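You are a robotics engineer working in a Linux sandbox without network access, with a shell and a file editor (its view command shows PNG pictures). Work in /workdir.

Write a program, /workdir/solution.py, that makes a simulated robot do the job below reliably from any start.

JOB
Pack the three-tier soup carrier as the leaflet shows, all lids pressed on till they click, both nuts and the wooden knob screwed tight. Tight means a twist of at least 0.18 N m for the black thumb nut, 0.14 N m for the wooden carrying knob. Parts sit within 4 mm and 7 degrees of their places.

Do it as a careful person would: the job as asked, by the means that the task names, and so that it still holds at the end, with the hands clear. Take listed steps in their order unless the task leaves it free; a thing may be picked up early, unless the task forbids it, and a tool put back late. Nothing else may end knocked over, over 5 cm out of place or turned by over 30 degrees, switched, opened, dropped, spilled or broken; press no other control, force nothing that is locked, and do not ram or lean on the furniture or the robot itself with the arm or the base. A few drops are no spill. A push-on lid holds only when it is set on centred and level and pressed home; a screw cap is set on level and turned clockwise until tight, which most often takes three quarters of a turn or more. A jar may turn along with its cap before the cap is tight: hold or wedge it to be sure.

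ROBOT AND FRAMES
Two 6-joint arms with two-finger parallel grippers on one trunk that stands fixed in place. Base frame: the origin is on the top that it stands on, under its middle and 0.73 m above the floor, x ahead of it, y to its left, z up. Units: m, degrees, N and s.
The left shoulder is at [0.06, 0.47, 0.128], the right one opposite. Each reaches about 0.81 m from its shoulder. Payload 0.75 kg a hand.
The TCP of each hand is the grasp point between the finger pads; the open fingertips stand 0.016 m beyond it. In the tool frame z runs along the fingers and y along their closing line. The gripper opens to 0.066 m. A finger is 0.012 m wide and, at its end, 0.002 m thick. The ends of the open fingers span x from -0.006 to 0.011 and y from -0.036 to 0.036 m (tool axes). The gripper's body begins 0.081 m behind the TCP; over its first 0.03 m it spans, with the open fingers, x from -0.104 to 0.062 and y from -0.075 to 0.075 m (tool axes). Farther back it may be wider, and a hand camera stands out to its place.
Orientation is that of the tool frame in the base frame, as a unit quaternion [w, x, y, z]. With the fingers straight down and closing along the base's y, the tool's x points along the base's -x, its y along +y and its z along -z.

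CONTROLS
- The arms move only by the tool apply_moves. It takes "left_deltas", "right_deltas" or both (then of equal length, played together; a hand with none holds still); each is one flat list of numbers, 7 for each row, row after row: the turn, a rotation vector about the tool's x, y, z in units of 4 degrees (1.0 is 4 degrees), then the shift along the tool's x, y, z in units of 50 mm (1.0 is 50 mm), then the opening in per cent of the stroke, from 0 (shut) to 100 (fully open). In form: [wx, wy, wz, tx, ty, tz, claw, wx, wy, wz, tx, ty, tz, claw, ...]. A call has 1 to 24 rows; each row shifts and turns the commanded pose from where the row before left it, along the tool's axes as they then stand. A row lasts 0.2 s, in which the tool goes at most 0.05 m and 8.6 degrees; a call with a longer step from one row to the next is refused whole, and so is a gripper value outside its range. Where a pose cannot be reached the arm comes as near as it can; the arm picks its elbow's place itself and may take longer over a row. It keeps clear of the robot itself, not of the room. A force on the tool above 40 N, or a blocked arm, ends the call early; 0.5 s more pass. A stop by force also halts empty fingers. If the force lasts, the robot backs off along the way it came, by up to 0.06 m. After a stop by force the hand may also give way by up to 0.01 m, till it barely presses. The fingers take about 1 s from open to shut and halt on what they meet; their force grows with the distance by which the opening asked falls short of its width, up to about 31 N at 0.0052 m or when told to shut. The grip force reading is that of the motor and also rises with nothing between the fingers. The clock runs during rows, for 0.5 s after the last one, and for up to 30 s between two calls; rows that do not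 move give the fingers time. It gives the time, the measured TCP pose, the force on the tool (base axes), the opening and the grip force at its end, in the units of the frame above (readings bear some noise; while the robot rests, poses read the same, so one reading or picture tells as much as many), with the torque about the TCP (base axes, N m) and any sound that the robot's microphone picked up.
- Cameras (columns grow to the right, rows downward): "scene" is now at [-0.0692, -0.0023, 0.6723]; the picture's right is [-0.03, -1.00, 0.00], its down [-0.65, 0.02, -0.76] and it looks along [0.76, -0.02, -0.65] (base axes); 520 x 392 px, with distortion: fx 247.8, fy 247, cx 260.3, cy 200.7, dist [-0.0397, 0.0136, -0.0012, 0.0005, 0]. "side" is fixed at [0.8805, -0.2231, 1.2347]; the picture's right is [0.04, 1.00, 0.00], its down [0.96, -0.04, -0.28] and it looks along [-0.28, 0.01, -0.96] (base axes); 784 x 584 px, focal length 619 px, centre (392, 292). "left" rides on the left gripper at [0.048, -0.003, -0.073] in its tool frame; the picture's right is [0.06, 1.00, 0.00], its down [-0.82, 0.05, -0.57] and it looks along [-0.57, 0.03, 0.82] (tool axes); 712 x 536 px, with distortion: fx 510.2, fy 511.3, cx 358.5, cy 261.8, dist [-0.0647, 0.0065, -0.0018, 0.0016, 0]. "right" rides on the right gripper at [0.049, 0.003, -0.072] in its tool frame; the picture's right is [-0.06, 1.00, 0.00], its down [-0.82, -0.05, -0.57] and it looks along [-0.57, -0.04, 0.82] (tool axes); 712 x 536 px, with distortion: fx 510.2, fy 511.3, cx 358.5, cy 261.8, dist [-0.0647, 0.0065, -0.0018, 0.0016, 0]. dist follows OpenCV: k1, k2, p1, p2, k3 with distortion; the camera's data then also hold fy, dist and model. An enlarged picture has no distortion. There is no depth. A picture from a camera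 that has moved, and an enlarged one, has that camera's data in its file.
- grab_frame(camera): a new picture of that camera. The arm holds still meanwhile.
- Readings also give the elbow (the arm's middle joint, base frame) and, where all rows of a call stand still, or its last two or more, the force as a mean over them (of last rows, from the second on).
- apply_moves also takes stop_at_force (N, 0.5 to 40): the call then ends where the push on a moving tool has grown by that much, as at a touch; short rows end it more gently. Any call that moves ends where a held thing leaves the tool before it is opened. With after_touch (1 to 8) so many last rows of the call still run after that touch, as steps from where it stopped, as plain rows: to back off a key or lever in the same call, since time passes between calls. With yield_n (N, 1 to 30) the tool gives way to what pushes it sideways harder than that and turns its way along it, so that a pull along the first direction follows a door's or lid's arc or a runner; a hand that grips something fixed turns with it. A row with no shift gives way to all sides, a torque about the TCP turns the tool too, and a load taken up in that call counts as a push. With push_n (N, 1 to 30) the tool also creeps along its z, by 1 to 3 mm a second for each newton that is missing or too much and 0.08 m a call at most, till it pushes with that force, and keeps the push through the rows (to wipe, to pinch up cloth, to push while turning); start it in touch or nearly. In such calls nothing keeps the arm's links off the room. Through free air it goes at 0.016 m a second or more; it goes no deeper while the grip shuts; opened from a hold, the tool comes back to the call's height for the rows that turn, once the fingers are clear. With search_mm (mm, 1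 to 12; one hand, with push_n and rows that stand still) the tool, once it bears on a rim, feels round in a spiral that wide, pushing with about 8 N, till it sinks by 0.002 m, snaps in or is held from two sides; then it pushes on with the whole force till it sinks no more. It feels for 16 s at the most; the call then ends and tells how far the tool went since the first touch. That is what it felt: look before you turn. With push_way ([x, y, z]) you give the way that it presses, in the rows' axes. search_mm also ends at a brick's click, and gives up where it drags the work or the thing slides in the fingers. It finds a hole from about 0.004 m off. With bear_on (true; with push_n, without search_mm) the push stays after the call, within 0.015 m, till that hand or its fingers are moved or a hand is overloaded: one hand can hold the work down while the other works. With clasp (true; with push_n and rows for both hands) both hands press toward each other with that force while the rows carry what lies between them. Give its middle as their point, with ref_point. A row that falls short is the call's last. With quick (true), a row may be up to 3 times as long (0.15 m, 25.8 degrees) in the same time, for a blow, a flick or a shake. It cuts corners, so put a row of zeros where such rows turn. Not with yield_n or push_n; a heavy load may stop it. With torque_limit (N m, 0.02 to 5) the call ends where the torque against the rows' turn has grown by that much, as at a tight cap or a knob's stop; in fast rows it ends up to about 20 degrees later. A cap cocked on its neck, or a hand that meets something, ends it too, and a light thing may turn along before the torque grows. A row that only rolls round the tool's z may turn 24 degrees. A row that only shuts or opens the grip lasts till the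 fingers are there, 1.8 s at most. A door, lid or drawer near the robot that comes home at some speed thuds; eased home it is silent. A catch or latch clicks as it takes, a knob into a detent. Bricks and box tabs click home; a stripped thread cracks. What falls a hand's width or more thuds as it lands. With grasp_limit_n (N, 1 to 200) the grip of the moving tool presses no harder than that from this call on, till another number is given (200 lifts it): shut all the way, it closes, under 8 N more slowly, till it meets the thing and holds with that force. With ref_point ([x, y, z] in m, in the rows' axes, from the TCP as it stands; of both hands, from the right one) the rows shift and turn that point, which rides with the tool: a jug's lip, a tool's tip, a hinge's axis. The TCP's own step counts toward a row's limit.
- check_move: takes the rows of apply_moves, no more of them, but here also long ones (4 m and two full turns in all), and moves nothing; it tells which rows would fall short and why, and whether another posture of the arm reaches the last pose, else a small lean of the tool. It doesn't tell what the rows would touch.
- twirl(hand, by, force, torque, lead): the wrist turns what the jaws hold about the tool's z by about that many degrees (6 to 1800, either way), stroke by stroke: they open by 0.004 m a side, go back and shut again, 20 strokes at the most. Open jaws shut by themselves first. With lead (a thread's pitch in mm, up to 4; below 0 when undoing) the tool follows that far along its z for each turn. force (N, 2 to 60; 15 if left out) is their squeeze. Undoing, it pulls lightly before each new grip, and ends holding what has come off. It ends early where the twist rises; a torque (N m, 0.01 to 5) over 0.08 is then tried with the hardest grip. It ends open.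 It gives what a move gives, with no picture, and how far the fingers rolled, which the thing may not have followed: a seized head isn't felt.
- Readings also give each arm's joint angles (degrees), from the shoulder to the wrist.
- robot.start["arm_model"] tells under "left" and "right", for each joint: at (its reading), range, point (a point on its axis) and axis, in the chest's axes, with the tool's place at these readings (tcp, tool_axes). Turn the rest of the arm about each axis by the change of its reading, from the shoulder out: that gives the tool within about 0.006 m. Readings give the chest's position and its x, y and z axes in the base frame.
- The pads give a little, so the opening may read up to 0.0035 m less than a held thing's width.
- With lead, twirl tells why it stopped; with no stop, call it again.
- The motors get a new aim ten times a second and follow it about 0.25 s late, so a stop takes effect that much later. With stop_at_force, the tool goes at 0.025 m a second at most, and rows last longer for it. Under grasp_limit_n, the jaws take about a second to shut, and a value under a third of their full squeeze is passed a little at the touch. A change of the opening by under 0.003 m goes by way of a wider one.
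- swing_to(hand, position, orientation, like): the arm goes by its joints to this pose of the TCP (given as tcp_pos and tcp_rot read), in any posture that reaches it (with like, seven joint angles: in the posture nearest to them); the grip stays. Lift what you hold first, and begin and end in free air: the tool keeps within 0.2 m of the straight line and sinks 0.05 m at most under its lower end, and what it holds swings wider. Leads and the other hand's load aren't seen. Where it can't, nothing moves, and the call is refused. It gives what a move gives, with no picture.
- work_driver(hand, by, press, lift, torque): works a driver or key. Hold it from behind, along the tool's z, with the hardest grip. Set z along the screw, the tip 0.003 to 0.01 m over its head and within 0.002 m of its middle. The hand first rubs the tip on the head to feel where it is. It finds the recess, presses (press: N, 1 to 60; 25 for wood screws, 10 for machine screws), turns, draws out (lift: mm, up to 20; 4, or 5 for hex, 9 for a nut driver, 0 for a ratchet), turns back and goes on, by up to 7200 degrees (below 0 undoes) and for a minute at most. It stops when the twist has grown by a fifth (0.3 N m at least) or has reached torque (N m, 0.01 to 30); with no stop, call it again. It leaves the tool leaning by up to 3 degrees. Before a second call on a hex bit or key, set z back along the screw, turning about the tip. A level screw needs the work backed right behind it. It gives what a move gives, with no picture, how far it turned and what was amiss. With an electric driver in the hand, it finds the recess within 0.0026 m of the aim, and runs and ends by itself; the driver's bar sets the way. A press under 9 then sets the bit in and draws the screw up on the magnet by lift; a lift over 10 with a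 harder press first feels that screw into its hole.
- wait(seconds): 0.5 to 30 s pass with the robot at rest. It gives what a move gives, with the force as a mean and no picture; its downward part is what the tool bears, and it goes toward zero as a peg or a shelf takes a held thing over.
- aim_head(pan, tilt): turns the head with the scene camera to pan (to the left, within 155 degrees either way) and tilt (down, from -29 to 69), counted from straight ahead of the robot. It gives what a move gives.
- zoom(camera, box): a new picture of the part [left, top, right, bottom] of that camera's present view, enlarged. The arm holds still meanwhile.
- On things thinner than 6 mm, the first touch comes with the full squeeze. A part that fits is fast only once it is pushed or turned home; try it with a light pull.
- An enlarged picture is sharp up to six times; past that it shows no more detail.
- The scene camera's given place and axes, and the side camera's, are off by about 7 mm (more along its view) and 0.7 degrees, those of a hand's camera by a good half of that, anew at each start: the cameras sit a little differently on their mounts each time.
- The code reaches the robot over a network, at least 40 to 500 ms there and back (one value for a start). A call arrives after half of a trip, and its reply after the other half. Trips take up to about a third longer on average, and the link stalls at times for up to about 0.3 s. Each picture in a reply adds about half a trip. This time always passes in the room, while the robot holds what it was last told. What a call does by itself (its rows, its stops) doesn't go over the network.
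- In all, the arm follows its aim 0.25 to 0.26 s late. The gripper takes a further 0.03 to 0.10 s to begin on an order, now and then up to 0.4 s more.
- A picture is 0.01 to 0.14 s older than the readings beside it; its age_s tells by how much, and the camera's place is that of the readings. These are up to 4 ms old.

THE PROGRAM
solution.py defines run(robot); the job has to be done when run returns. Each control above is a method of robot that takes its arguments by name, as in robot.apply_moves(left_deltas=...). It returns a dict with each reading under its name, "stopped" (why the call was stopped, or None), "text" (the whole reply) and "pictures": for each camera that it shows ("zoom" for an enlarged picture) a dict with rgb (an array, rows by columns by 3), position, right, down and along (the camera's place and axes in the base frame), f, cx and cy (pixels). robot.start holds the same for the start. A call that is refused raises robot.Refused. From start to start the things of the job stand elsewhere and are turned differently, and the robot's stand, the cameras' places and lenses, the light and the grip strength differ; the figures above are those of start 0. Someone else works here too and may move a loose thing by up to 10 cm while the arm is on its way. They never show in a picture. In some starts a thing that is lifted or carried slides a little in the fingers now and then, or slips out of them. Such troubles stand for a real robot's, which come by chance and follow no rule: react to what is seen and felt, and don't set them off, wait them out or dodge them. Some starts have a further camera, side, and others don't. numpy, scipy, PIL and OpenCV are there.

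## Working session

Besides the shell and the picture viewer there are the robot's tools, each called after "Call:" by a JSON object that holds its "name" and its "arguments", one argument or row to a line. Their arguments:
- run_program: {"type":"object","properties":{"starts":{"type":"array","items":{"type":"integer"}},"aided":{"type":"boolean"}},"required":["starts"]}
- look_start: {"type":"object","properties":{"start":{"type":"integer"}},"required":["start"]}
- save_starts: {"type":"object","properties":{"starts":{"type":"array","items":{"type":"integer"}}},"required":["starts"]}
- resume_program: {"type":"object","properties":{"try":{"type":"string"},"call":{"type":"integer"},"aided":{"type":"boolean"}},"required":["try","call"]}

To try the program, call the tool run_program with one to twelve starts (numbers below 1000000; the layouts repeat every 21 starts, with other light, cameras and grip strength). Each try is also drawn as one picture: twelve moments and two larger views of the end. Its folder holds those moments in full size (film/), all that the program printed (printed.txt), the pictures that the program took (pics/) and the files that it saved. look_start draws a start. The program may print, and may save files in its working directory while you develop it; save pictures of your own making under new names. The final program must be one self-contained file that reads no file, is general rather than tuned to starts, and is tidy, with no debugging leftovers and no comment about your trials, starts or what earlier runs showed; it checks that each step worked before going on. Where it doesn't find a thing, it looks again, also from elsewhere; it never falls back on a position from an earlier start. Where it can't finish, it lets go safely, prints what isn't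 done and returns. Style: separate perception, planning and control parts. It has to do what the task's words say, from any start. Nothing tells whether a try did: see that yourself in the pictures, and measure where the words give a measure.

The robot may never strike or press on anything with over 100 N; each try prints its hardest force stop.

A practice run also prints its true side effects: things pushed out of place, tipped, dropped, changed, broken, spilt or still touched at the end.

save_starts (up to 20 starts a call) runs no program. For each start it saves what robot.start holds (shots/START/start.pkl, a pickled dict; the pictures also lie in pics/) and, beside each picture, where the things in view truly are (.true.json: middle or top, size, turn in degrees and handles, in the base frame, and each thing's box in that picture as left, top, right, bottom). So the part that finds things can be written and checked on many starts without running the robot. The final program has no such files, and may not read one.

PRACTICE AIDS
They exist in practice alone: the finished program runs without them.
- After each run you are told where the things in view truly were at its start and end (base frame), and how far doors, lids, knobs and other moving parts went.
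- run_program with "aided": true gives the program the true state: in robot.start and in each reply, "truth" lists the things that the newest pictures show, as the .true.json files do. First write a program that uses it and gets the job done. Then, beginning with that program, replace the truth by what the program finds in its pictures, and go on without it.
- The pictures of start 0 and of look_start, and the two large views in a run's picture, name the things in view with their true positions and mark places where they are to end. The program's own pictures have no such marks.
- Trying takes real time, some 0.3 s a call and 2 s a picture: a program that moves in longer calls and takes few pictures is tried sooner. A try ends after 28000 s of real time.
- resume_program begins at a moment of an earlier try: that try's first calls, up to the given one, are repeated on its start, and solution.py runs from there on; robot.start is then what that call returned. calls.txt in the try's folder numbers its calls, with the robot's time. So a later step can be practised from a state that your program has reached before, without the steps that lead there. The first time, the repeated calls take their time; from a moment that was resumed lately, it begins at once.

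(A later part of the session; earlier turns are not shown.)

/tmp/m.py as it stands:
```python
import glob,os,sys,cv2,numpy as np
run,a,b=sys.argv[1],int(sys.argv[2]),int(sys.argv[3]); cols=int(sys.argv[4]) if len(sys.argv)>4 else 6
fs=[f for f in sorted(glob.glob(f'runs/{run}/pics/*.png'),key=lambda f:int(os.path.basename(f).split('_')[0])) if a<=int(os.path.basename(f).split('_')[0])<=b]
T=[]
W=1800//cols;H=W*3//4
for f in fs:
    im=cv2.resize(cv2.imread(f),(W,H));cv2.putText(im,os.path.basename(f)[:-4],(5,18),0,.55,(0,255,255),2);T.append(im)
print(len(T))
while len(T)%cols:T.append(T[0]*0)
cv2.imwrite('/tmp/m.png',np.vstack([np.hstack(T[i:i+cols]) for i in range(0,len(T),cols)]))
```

View /tmp/m.png

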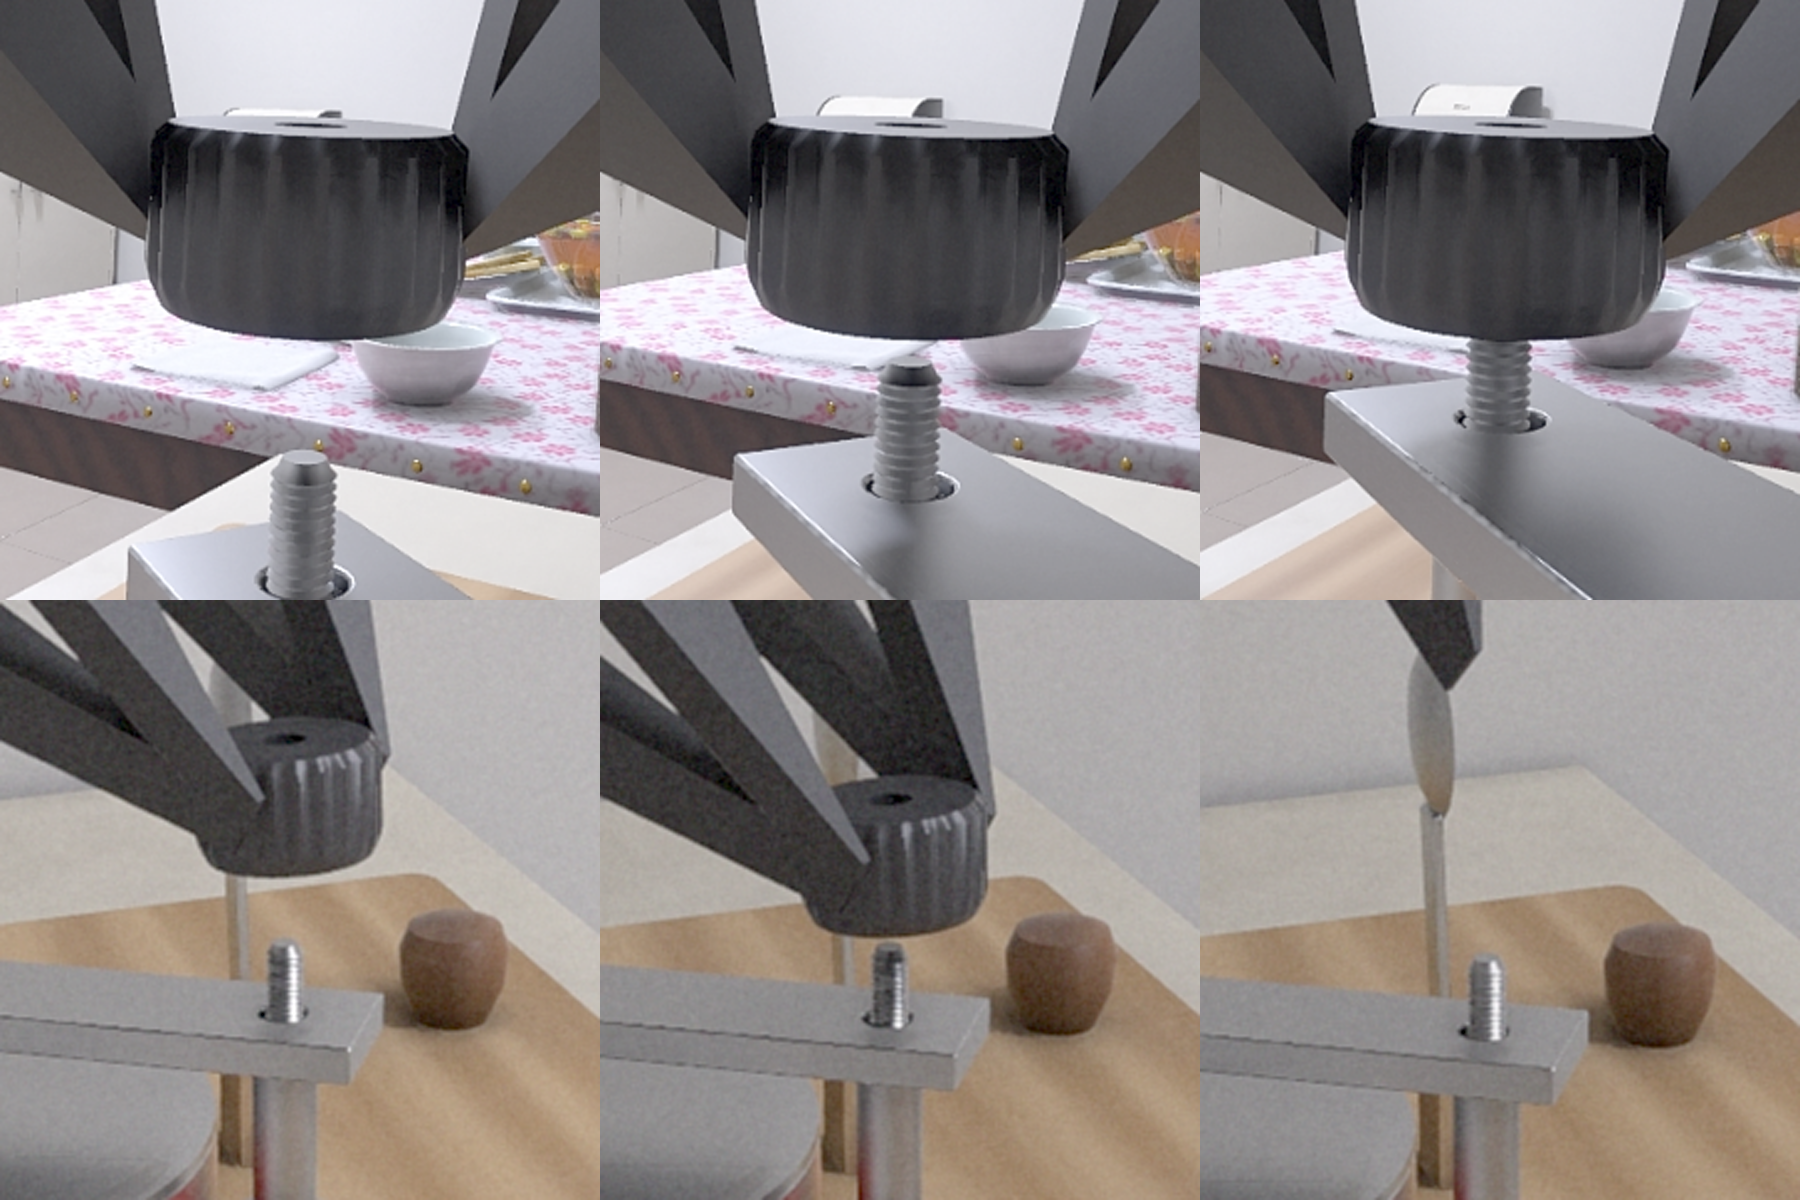

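```bash
cd /workdir; tail -1 runs/047_start152/calls.txt; N=$(ls runs/047_start152/pics | sort -n | tail -1 | cut -d_ -f1); echo $N; python /tmp/m.py 047_start152 $((N-32)) $N 4; awk '$2>1262' runs/047_start152/calls.txt | tr '\n' ';'; cat dev/harness.py; cat dev/lying2.py; cat dev/rv.py; cat dev/stub.py
```

```text
817 1361.3 s apply_moves
868
32
756 1265.2 s apply_moves;757 1265.5 s grab_frame;758 1268.2 s apply_moves;759 1269.7 s apply_moves;760 1271.6 s apply_moves;761 1272.9 s apply_moves;762 1275.0 s apply_moves;763 1275.2 s grab_frame;764 1275.6 s zoom;765 1279.0 s apply_moves;766 1280.1 s apply_moves;767 1281.0 s swing_to;768 1281.2 s zoom;769 1285.4 s grab_frame;770 1285.8 s zoom;771 1286.4 s zoom;772 1290.5 s apply_moves;773 1290.7 s grab_frame;774 1291.1 s zoom;775 1299.4 s apply_moves;776 1299.6 s grab_frame;777 1300.2 s zoom;778 1304.6 s grab_frame;779 1305.1 s zoom;780 1305.7 s zoom;781 1306.8 s zoom;782 1310.8 s grab_frame;783 1311.3 s zoom;784 1311.9 s zoom;785 1313.0 s zoom;786 1316.9 s grab_frame;787 1317.6 s zoom;788 1318.1 s zoom;789 1319.2 s zoom;790 1323.2 s grab_frame;791 1323.7 s zoom;792 1324.2 s zoom;793 1325.2 s zoom;794 1329.0 s grab_frame;795 1329.4 s zoom;796 1329.9 s zoom;797 1331.0 s zoom;798 1334.4 s grab_frame;799 1334.9 s zoom;800 1335.3 s zoom;801 1336.3 s zoom;802 1339.6 s grab_frame;803 1340.1 s zoom;804 1340.5 s zoom;805 1341.5 s zoom;806 1344.8 s grab_frame;807 1345.2 s zoom;808 1345.7 s zoom;809 1346.7 s zoom;810 1349.9 s grab_frame;811 1350.4 s zoom;812 1350.8 s zoom;813 1351.8 s zoom;814 1355.0 s grab_frame;815 1355.5 s zoom;816 1356.0 s zoom;817 1361.3 s apply_moves;"""Dev wrapper: logging to log.txt, overlays in ov/, checkpoints for resume."""
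import os;os.environ['OMP_NUM_THREADS']=os.environ['OPENBLAS_NUM_THREADS']='1'
import sys,pickle,time,re,glob,shutil,traceback
if os.path.basename(os.getcwd())!='workdir' and not os.path.exists('src'): shutil.copytree('/workdir/src','src',ignore=shutil.ignore_patterns('__pycache__'))
sys.path.insert(0,os.path.abspath('src'));sys.dont_write_bytecode=True
from l_job import *
import c_parts,l_job,k_skills,h_grips,j_looking
cv2.setNumThreads(1);np.set_printoptions(precision=1,suppress=True,linewidth=200,floatmode='fixed')
class S: n=0;clock=0;log=None;robot=None;job=None;last=None;cams={}
UN=np.repeat([MM,DEG],3)
def f1(v): return '['+' '.join('%.1f'%x for x in np.ravel(v))+']'
def log(*a):
    if S.log is None: S.log=open('log.txt','w',buffering=1)
    print(S.n,'%.0fs'%S.clock,*[f1(x) if isinstance(x,np.ndarray) else x for x in a],file=S.log)
class Spy:
    def __init__(s,r): s.r=r;s.start=r.start;s.Refused=r.Refused
    def __getattr__(s,name):
        def f(**a):
            S.n+=1
            try: r=getattr(s.r,name)(**a)
            except s.Refused as e: log('REFUSED',name,e);raise
            S.last=r
            if 'clock' in r:
                S.clock=r['clock']
                ex=[x for x in r['text'].split('\n') if not re.match(r'(clock|left_|right_|chest|head pan|left joints allow|right joints allow|stops so far)',x) and 'mean' not in x]
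                if ex: log('TEXT',name,ex)
            return r
        return f
class P(pickle.Pickler):
    def persistent_id(s,o):
        if isinstance(o,Kind): return next((k for k,v in vars(c_parts).items() if v is o),'sq%f'%(2*o.shape.high[1]))
        if isinstance(o,Spy): return 'robot'
        if isinstance(o,(Patch,Shape)): return 'none'
class U(pickle.Unpickler):
    def persistent_load(s,k): return S.robot if k=='robot' else None if k=='none' else squashed(ROLL,float(k[2:])) if k[:2]=='sq' else getattr(c_parts,k)
def mark(job,name):
    S.unables=0
    if 'clock' not in S.last: job.worker.driver.call('wait',seconds=.5)
    os.makedirs('ck',exist_ok=True);P(open(f'ck/{S.n}_{S.clock:.1f}_{name}.pkl','wb')).dump(job);log('MARK',name,'cpu',round(time.process_time()))
    if name=='surveyed': P(open('world.pkl','wb')).dump(job.world);log('missing',[t.name for t in job.world.things if not t.found])
def wrapm(cls,name,before=None,after=None):
    o=getattr(cls,name)
    def f(*a,**k):
        c=before and before(*a,**k)
        r=o(*a,**k)
        if after: after(c,r,*a,**k)
        return r
    setattr(cls,name,f)
def overlay(W,v,fits):
    im=v.rgb[...,::-1].copy();p=Patch.__new__(Patch);p.view,p.pose,p.rgb,p.f,p.centre=v,v.pose,v.rgb,v.f,v.centre
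    for t,f in fits.items():
        px=p.outline(f.kind.shape,t.pose if f.good else getattr(f,'pose',t.pose),f.things[v],4)[1]
        for x,y in np.rint(px).astype(int): im[y,x]=(0,255,0) if f.good else (0,0,255)
    os.makedirs('ov',exist_ok=True);cv2.imwrite(f'ov/{S.n}.jpg',im,[cv2.IMWRITE_JPEG_QUALITY,92,cv2.IMWRITE_JPEG_SAMPLING_FACTOR,cv2.IMWRITE_JPEG_SAMPLING_FACTOR_444])
def obs(c,fits,W,v,things,sought=None):
    if getattr(S,'target',None) not in fits: return
    f=fits[S.target];bad=[f'{t.name} q{g.quality:.2f} v{g.seen:.2f} s{g.surprise:.0f}' for t,g in fits.items() if t is not S.target and not g.good and g.seen>.3]
    log('    see',v.camera.name,S.target.name,'ok' if f.good else 'faint' if f.passable else 'BAD',f'q{f.quality:.2f} v{f.seen:.2f} s{f.surprise:.1f}',f.change/UN,f'+{sum(g.good for g in fits.values())-f.good}',*bad);overlay(W,v,fits)
wrapm(World,'observe',None,obs)
wrapm(Looker,'look',lambda s,t,*a,**k:setattr(S,'target',t),lambda *a,**k:setattr(S,'target',None))
wrapm(Driver,'settle',lambda s,h,tool,pts,*a,**k:(S.n,(apply(h.arm.pose,pts)-apply(tool,pts)).mean(0)/MM),lambda c,r,s,h,tool,pts,*a,**k:log('    settle',S.n-c[0],c[1],'->',(apply(h.arm.pose,pts)-apply(tool,pts)).mean(0)/MM) if S.n>c[0] else 0)
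wrapm(Driver,'sink',lambda s,h,d:apply(h.arm.pose,PAD),lambda c,r,s,h,d:log('    sink %.1f'%(d/MM),(apply(h.arm.pose,PAD)-c)/MM,'F',np.array(s.reading[h.side+'_ft_force'])))
wrapm(Driver,'set_fingers',None,lambda c,r,s,hs,o,*a,**k:o or log('    fingers',np.array([h.arm.opening/MM for h in hs])))
def gdesc(g): return 'pitch %.0f at %s'%(np.arctan2(-g.tool[2,0],-g.tool[2,2])/DEG,f1(g.tool[:3,3]/MM))
wrapm(Worker,'take',lambda s,m:log('MOVE',m.thing.name,s.hands[m.arm].side,gdesc(m.grip),'cost %.1f/%.1f'%(m.take.cost,m.cost),m.thing.pose[:3,3]/MM,'tilt %.0f'%(tilt_of(m.thing.pose)/DEG),'->',m.goal[:3,3]/MM,'SEAT' if m.last else 'rest'))
wrapm(Worker,'pass_gate',None,lambda c,r,s,h,g,*a:log('  gate',r,difference(h.held.pose,nearest_likeness(h.held.kind,g.pose,h.held.pose))/UN))
wrapm(Driver,'relax',lambda s,hs:[log('    force',np.array(s.reading[h.side+'_ft_force']),'z %.1f'%(h.arm.pose[2,3]/MM)) for h in hs])
wrapm(Driver,'push',None,lambda c,r,s,h,f:log('    push',f,apply(h.arm.pose,TIP)/MM,'F',np.array(s.reading[h.side+'_ft_force'])))
wrapm(Worker,'approach',None,lambda c,r,s,t:log('FASTEN',t.name,r[0].side,gdesc(r[1]),'cost %.1f'%r[2].cost,t.pose[:3,3]/MM))
wrapm(Worker,'stroke',None,lambda c,r,s,h,t,g,tool,span,*e:log('  stroke',np.array(span)/DEG,e[0],'%.2f'%e[1],'-> %.0f'%(r[0]/DEG),r[1],t.relative[:3,3]/MM,s.world.of(FRAME)[0].pose[:2,3]/MM))
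wrapm(Job,'fill',None,lambda c,r,j,s,k:s.part.found and s.part.parent is s.base and log('SEAT',s.kind.name,r,difference(s.part.pose,nearest_likeness(s.kind,s.pose,s.part.pose))/UN))
wrapm(Worker,'let_go',lambda s,h,place,base=None:log('    letgo',(h.held.pose-place)[:3,3]/MM,'tilt %.0f'%(tilt_of(h.held.pose)/DEG)))
wrapm(Looker,'find_again',lambda s,t:log('FIND',t.name,t.last_spot/MM),lambda c,r,s,t:log('FOUND',t.name,t.pose[:3,3]/MM,'tilt %.0f'%(tilt_of(t.pose)/DEG)))
wrapm(Driver,'expect',lambda s,h,q,lee:norm((h.arm.tool(q)-h.arm.pose)[:3,3])>.8*lee and log('    off',(h.arm.pose-h.arm.tool(q))[:3,3]/MM,'dq',(h.arm.q-q)/DEG,'q',q/DEG,'F',np.array(s.reading[h.side+'_ft_force'])))
wrapm(World,'weigh_facing',None,lambda c,r,W,t,vs:log('FACING',t.name,len(vs),'%.2f yaw %.0f'%(t.facing,yaw_of(t.pose)/DEG)))
k_skills.print=l_job.print=log
def rec_(c,r,s,aims,**k):
    with open('servo.pkl','ab') as f:
        for h in aims: pickle.dump(dict(n=S.n,t0=c[1],t=S.clock,side=h.side,q0=c[0][h][0],aim0=c[0][h][1],aims=np.array(aims[h]),q=h.arm.q,tau=h.arm.chain.weight_torques(h.arm.q,h.arm.load),who=[x.name for x in traceback.extract_stack()[-6:-1]],opt=k,ft=np.r_[s.reading[h.side+'_ft_force'],s.reading[h.side+'_ft_torque']]),f)
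oi=Unable.__init__
def ui(s,*a):
    oi(s,*a)
    if any(f.name in ('go_to_any','passing_trouble') for f in traceback.extract_stack()): return
    log('UNABLE',*a,[f.name for f in traceback.extract_stack()[-5:-1]]);S.unables=getattr(S,'unables',0)+1
    if S.unables>getattr(S,'most',99): raise KeyError('too many')
Unable.__init__=ui
for m,nm in (('find_things','surveyed'),('set_up','carried'),('complete','done')): wrapm(Job,m,None,lambda c,r,j,*a,nm=nm:S.nomark or mark(j,nm))
S.nomark=False
wrapm(Job,'set_up',None,lambda c,r,j:log('STATION',j.plan.station[:2,3]/MM,'%.0f'%(yaw_of(j.plan.station)/DEG),'max trouble %.1f'%max(j.plan.troubles)))
def go_on(job):
    if not job.plan: job.set_up()
    done=list(job.seats)
    for n,seat in enumerate(leaflet_seats(job.frame)):
        if n<len(done): seat.part=done[n].part
        else: job.complete(seat)
def load(robot):
    S.robot=Spy(robot);S.last=robot.start;S.clock=robot.start['clock']
    for f in sorted(glob.glob('/workdir/runs/*/ck/*.pkl'),key=lambda f:(round(abs(float(os.path.basename(f).split('_')[1])-S.clock),1),-os.path.getmtime(f)))[:6]:
        job=U(open(f,'rb')).load();r=job.worker.driver.reading
        if max(norm(np.subtract(r[h+'_tcp_pos'],robot.start[h+'_tcp_pos'])) for h in SIDES)<.003:
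            S.n=int(os.path.basename(f).split('_')[0]);S.job=job;[vars(c).setdefault('sums',.01*np.eye(6,7)) for c in job.world.cameras.values()];log('resumed',f);return job
    raise Exception('no checkpoint')
def main(robot,resume=None):
    S.most=1 if robot.start['clock']>1 else 5
    try:
        if robot.start['clock']>1: job=load(robot);(resume or go_on)(job)
        else: S.robot=Spy(robot);S.job=Job(S.robot);S.job.run();S.job.worker.stand_clear();log('FINISHED');print('finished')
    except Exception: log(traceback.format_exc()[-900:]);print(traceback.format_exc()[-100:])
from stn4 import *
f=sorted(glob.glob(f'/workdir/runs/{sys.argv[1]}/ck/*done*'),key=lambda f:int(os.path.basename(f).split('_')[0]))[-3]
job=U(open(f,'rb')).load();W=job.world;sp=W.of(SPOON)[0];print(len(job.seats),sp.pose[:3,3]/MM)
for arm in W.arms.values():
    for t in (sp,job.frame):
        t0=time.time();ps=list(itertools.islice(profiles(W,arm,t),3));print(t.name,[f1(p[:3,3]/MM) for p in ps],'%.1fs'%(time.time()-t0))
seat=spoon_seat(job.frame);rng=np.random.default_rng(1)
for i in range(6):
    side=rot_x(np.pi/2*(1 if i%2 else -1));sp.parent=None
    sp.relative=SPOON.resting_on(np.array([rng.uniform(.4,.5),rng.choice([-.3,.33]),BOARD_TOP]),rot_z(rng.uniform(0,6.28))@side);sp.grips_tried=[]
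    t0=time.time()
    try: m=plan_move(W,sp,last_stop(rooms_without(W,sp),seat));print(i,sp.middle/MM,'cost %.1f take %.1f'%(m.cost,m.take.cost),gdesc(m.grip),m.last,m.goal[:3,3]/MM,'%.0fs'%(time.time()-t0))
    except Unable as e: print(i,sp.middle/MM,e)
"""rebuild views of a run from ov/ numbers"""
import sys;sys.path.insert(0,'/workdir/dev')
from harness import *
import json
from scipy.optimize import minimize
def ck(run,n): return U(open(min(glob.glob(f'/workdir/runs/{run}/ck/*'),key=lambda f:abs(int(os.path.basename(f).split('_')[0])-n)),'rb')).load()
_c={}
def view(run,job,n,cam):
    W=job.world;ov=cv2.resize(cv2.imread(f'/workdir/runs/{run}/ov/{n}.jpg'),(64,48),interpolation=cv2.INTER_AREA).astype(float)
    if run not in _c: _c[run]={f:cv2.resize(cv2.imread(f),(64,48),interpolation=cv2.INTER_AREA).astype(float) for f in sorted(glob.glob(f'/workdir/runs/{run}/pics/*.png'))}
    e={f:np.abs(i-ov)[12:36,16:48].mean() for f,i in _c[run].items()};f=max(f for f in e if e[f]<min(e.values())+.15)
    p=json.load(open(f[:-3]+'json'));p['rgb']=cv2.imread(f)[...,::-1];c=W.cameras[cam];a=c.parent
    if a: W.filter.move(a,a.chain.joints(read_camera_pose(p)@inverse(c.read_mount)),FULL_OPENING)
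    v=View(p,c,{});W.enter(v);return v
def edge_score(v,shape,pose,things=(),grain=.25*MM):
    k=Kind.__new__(Kind);k.surface=NUT.surface*shape.radius/NUT.shape.radius*1.1
    p=v.__dict__.setdefault('pp',None) or patch_around(v,k,pose,4*MM,grain);v.pp=p
    pts,px,nr,_=p.outline(shape,pose,list(things),2);o,w=p.peaks(px,nr,3)
    return np.sqrt((w*np.exp(-.5*(o/.8)**2)).max(1)).mean()
import sys;sys.path.insert(0,'/workdir/dev')
from harness import *
def run(robot):
    main(robot)
```

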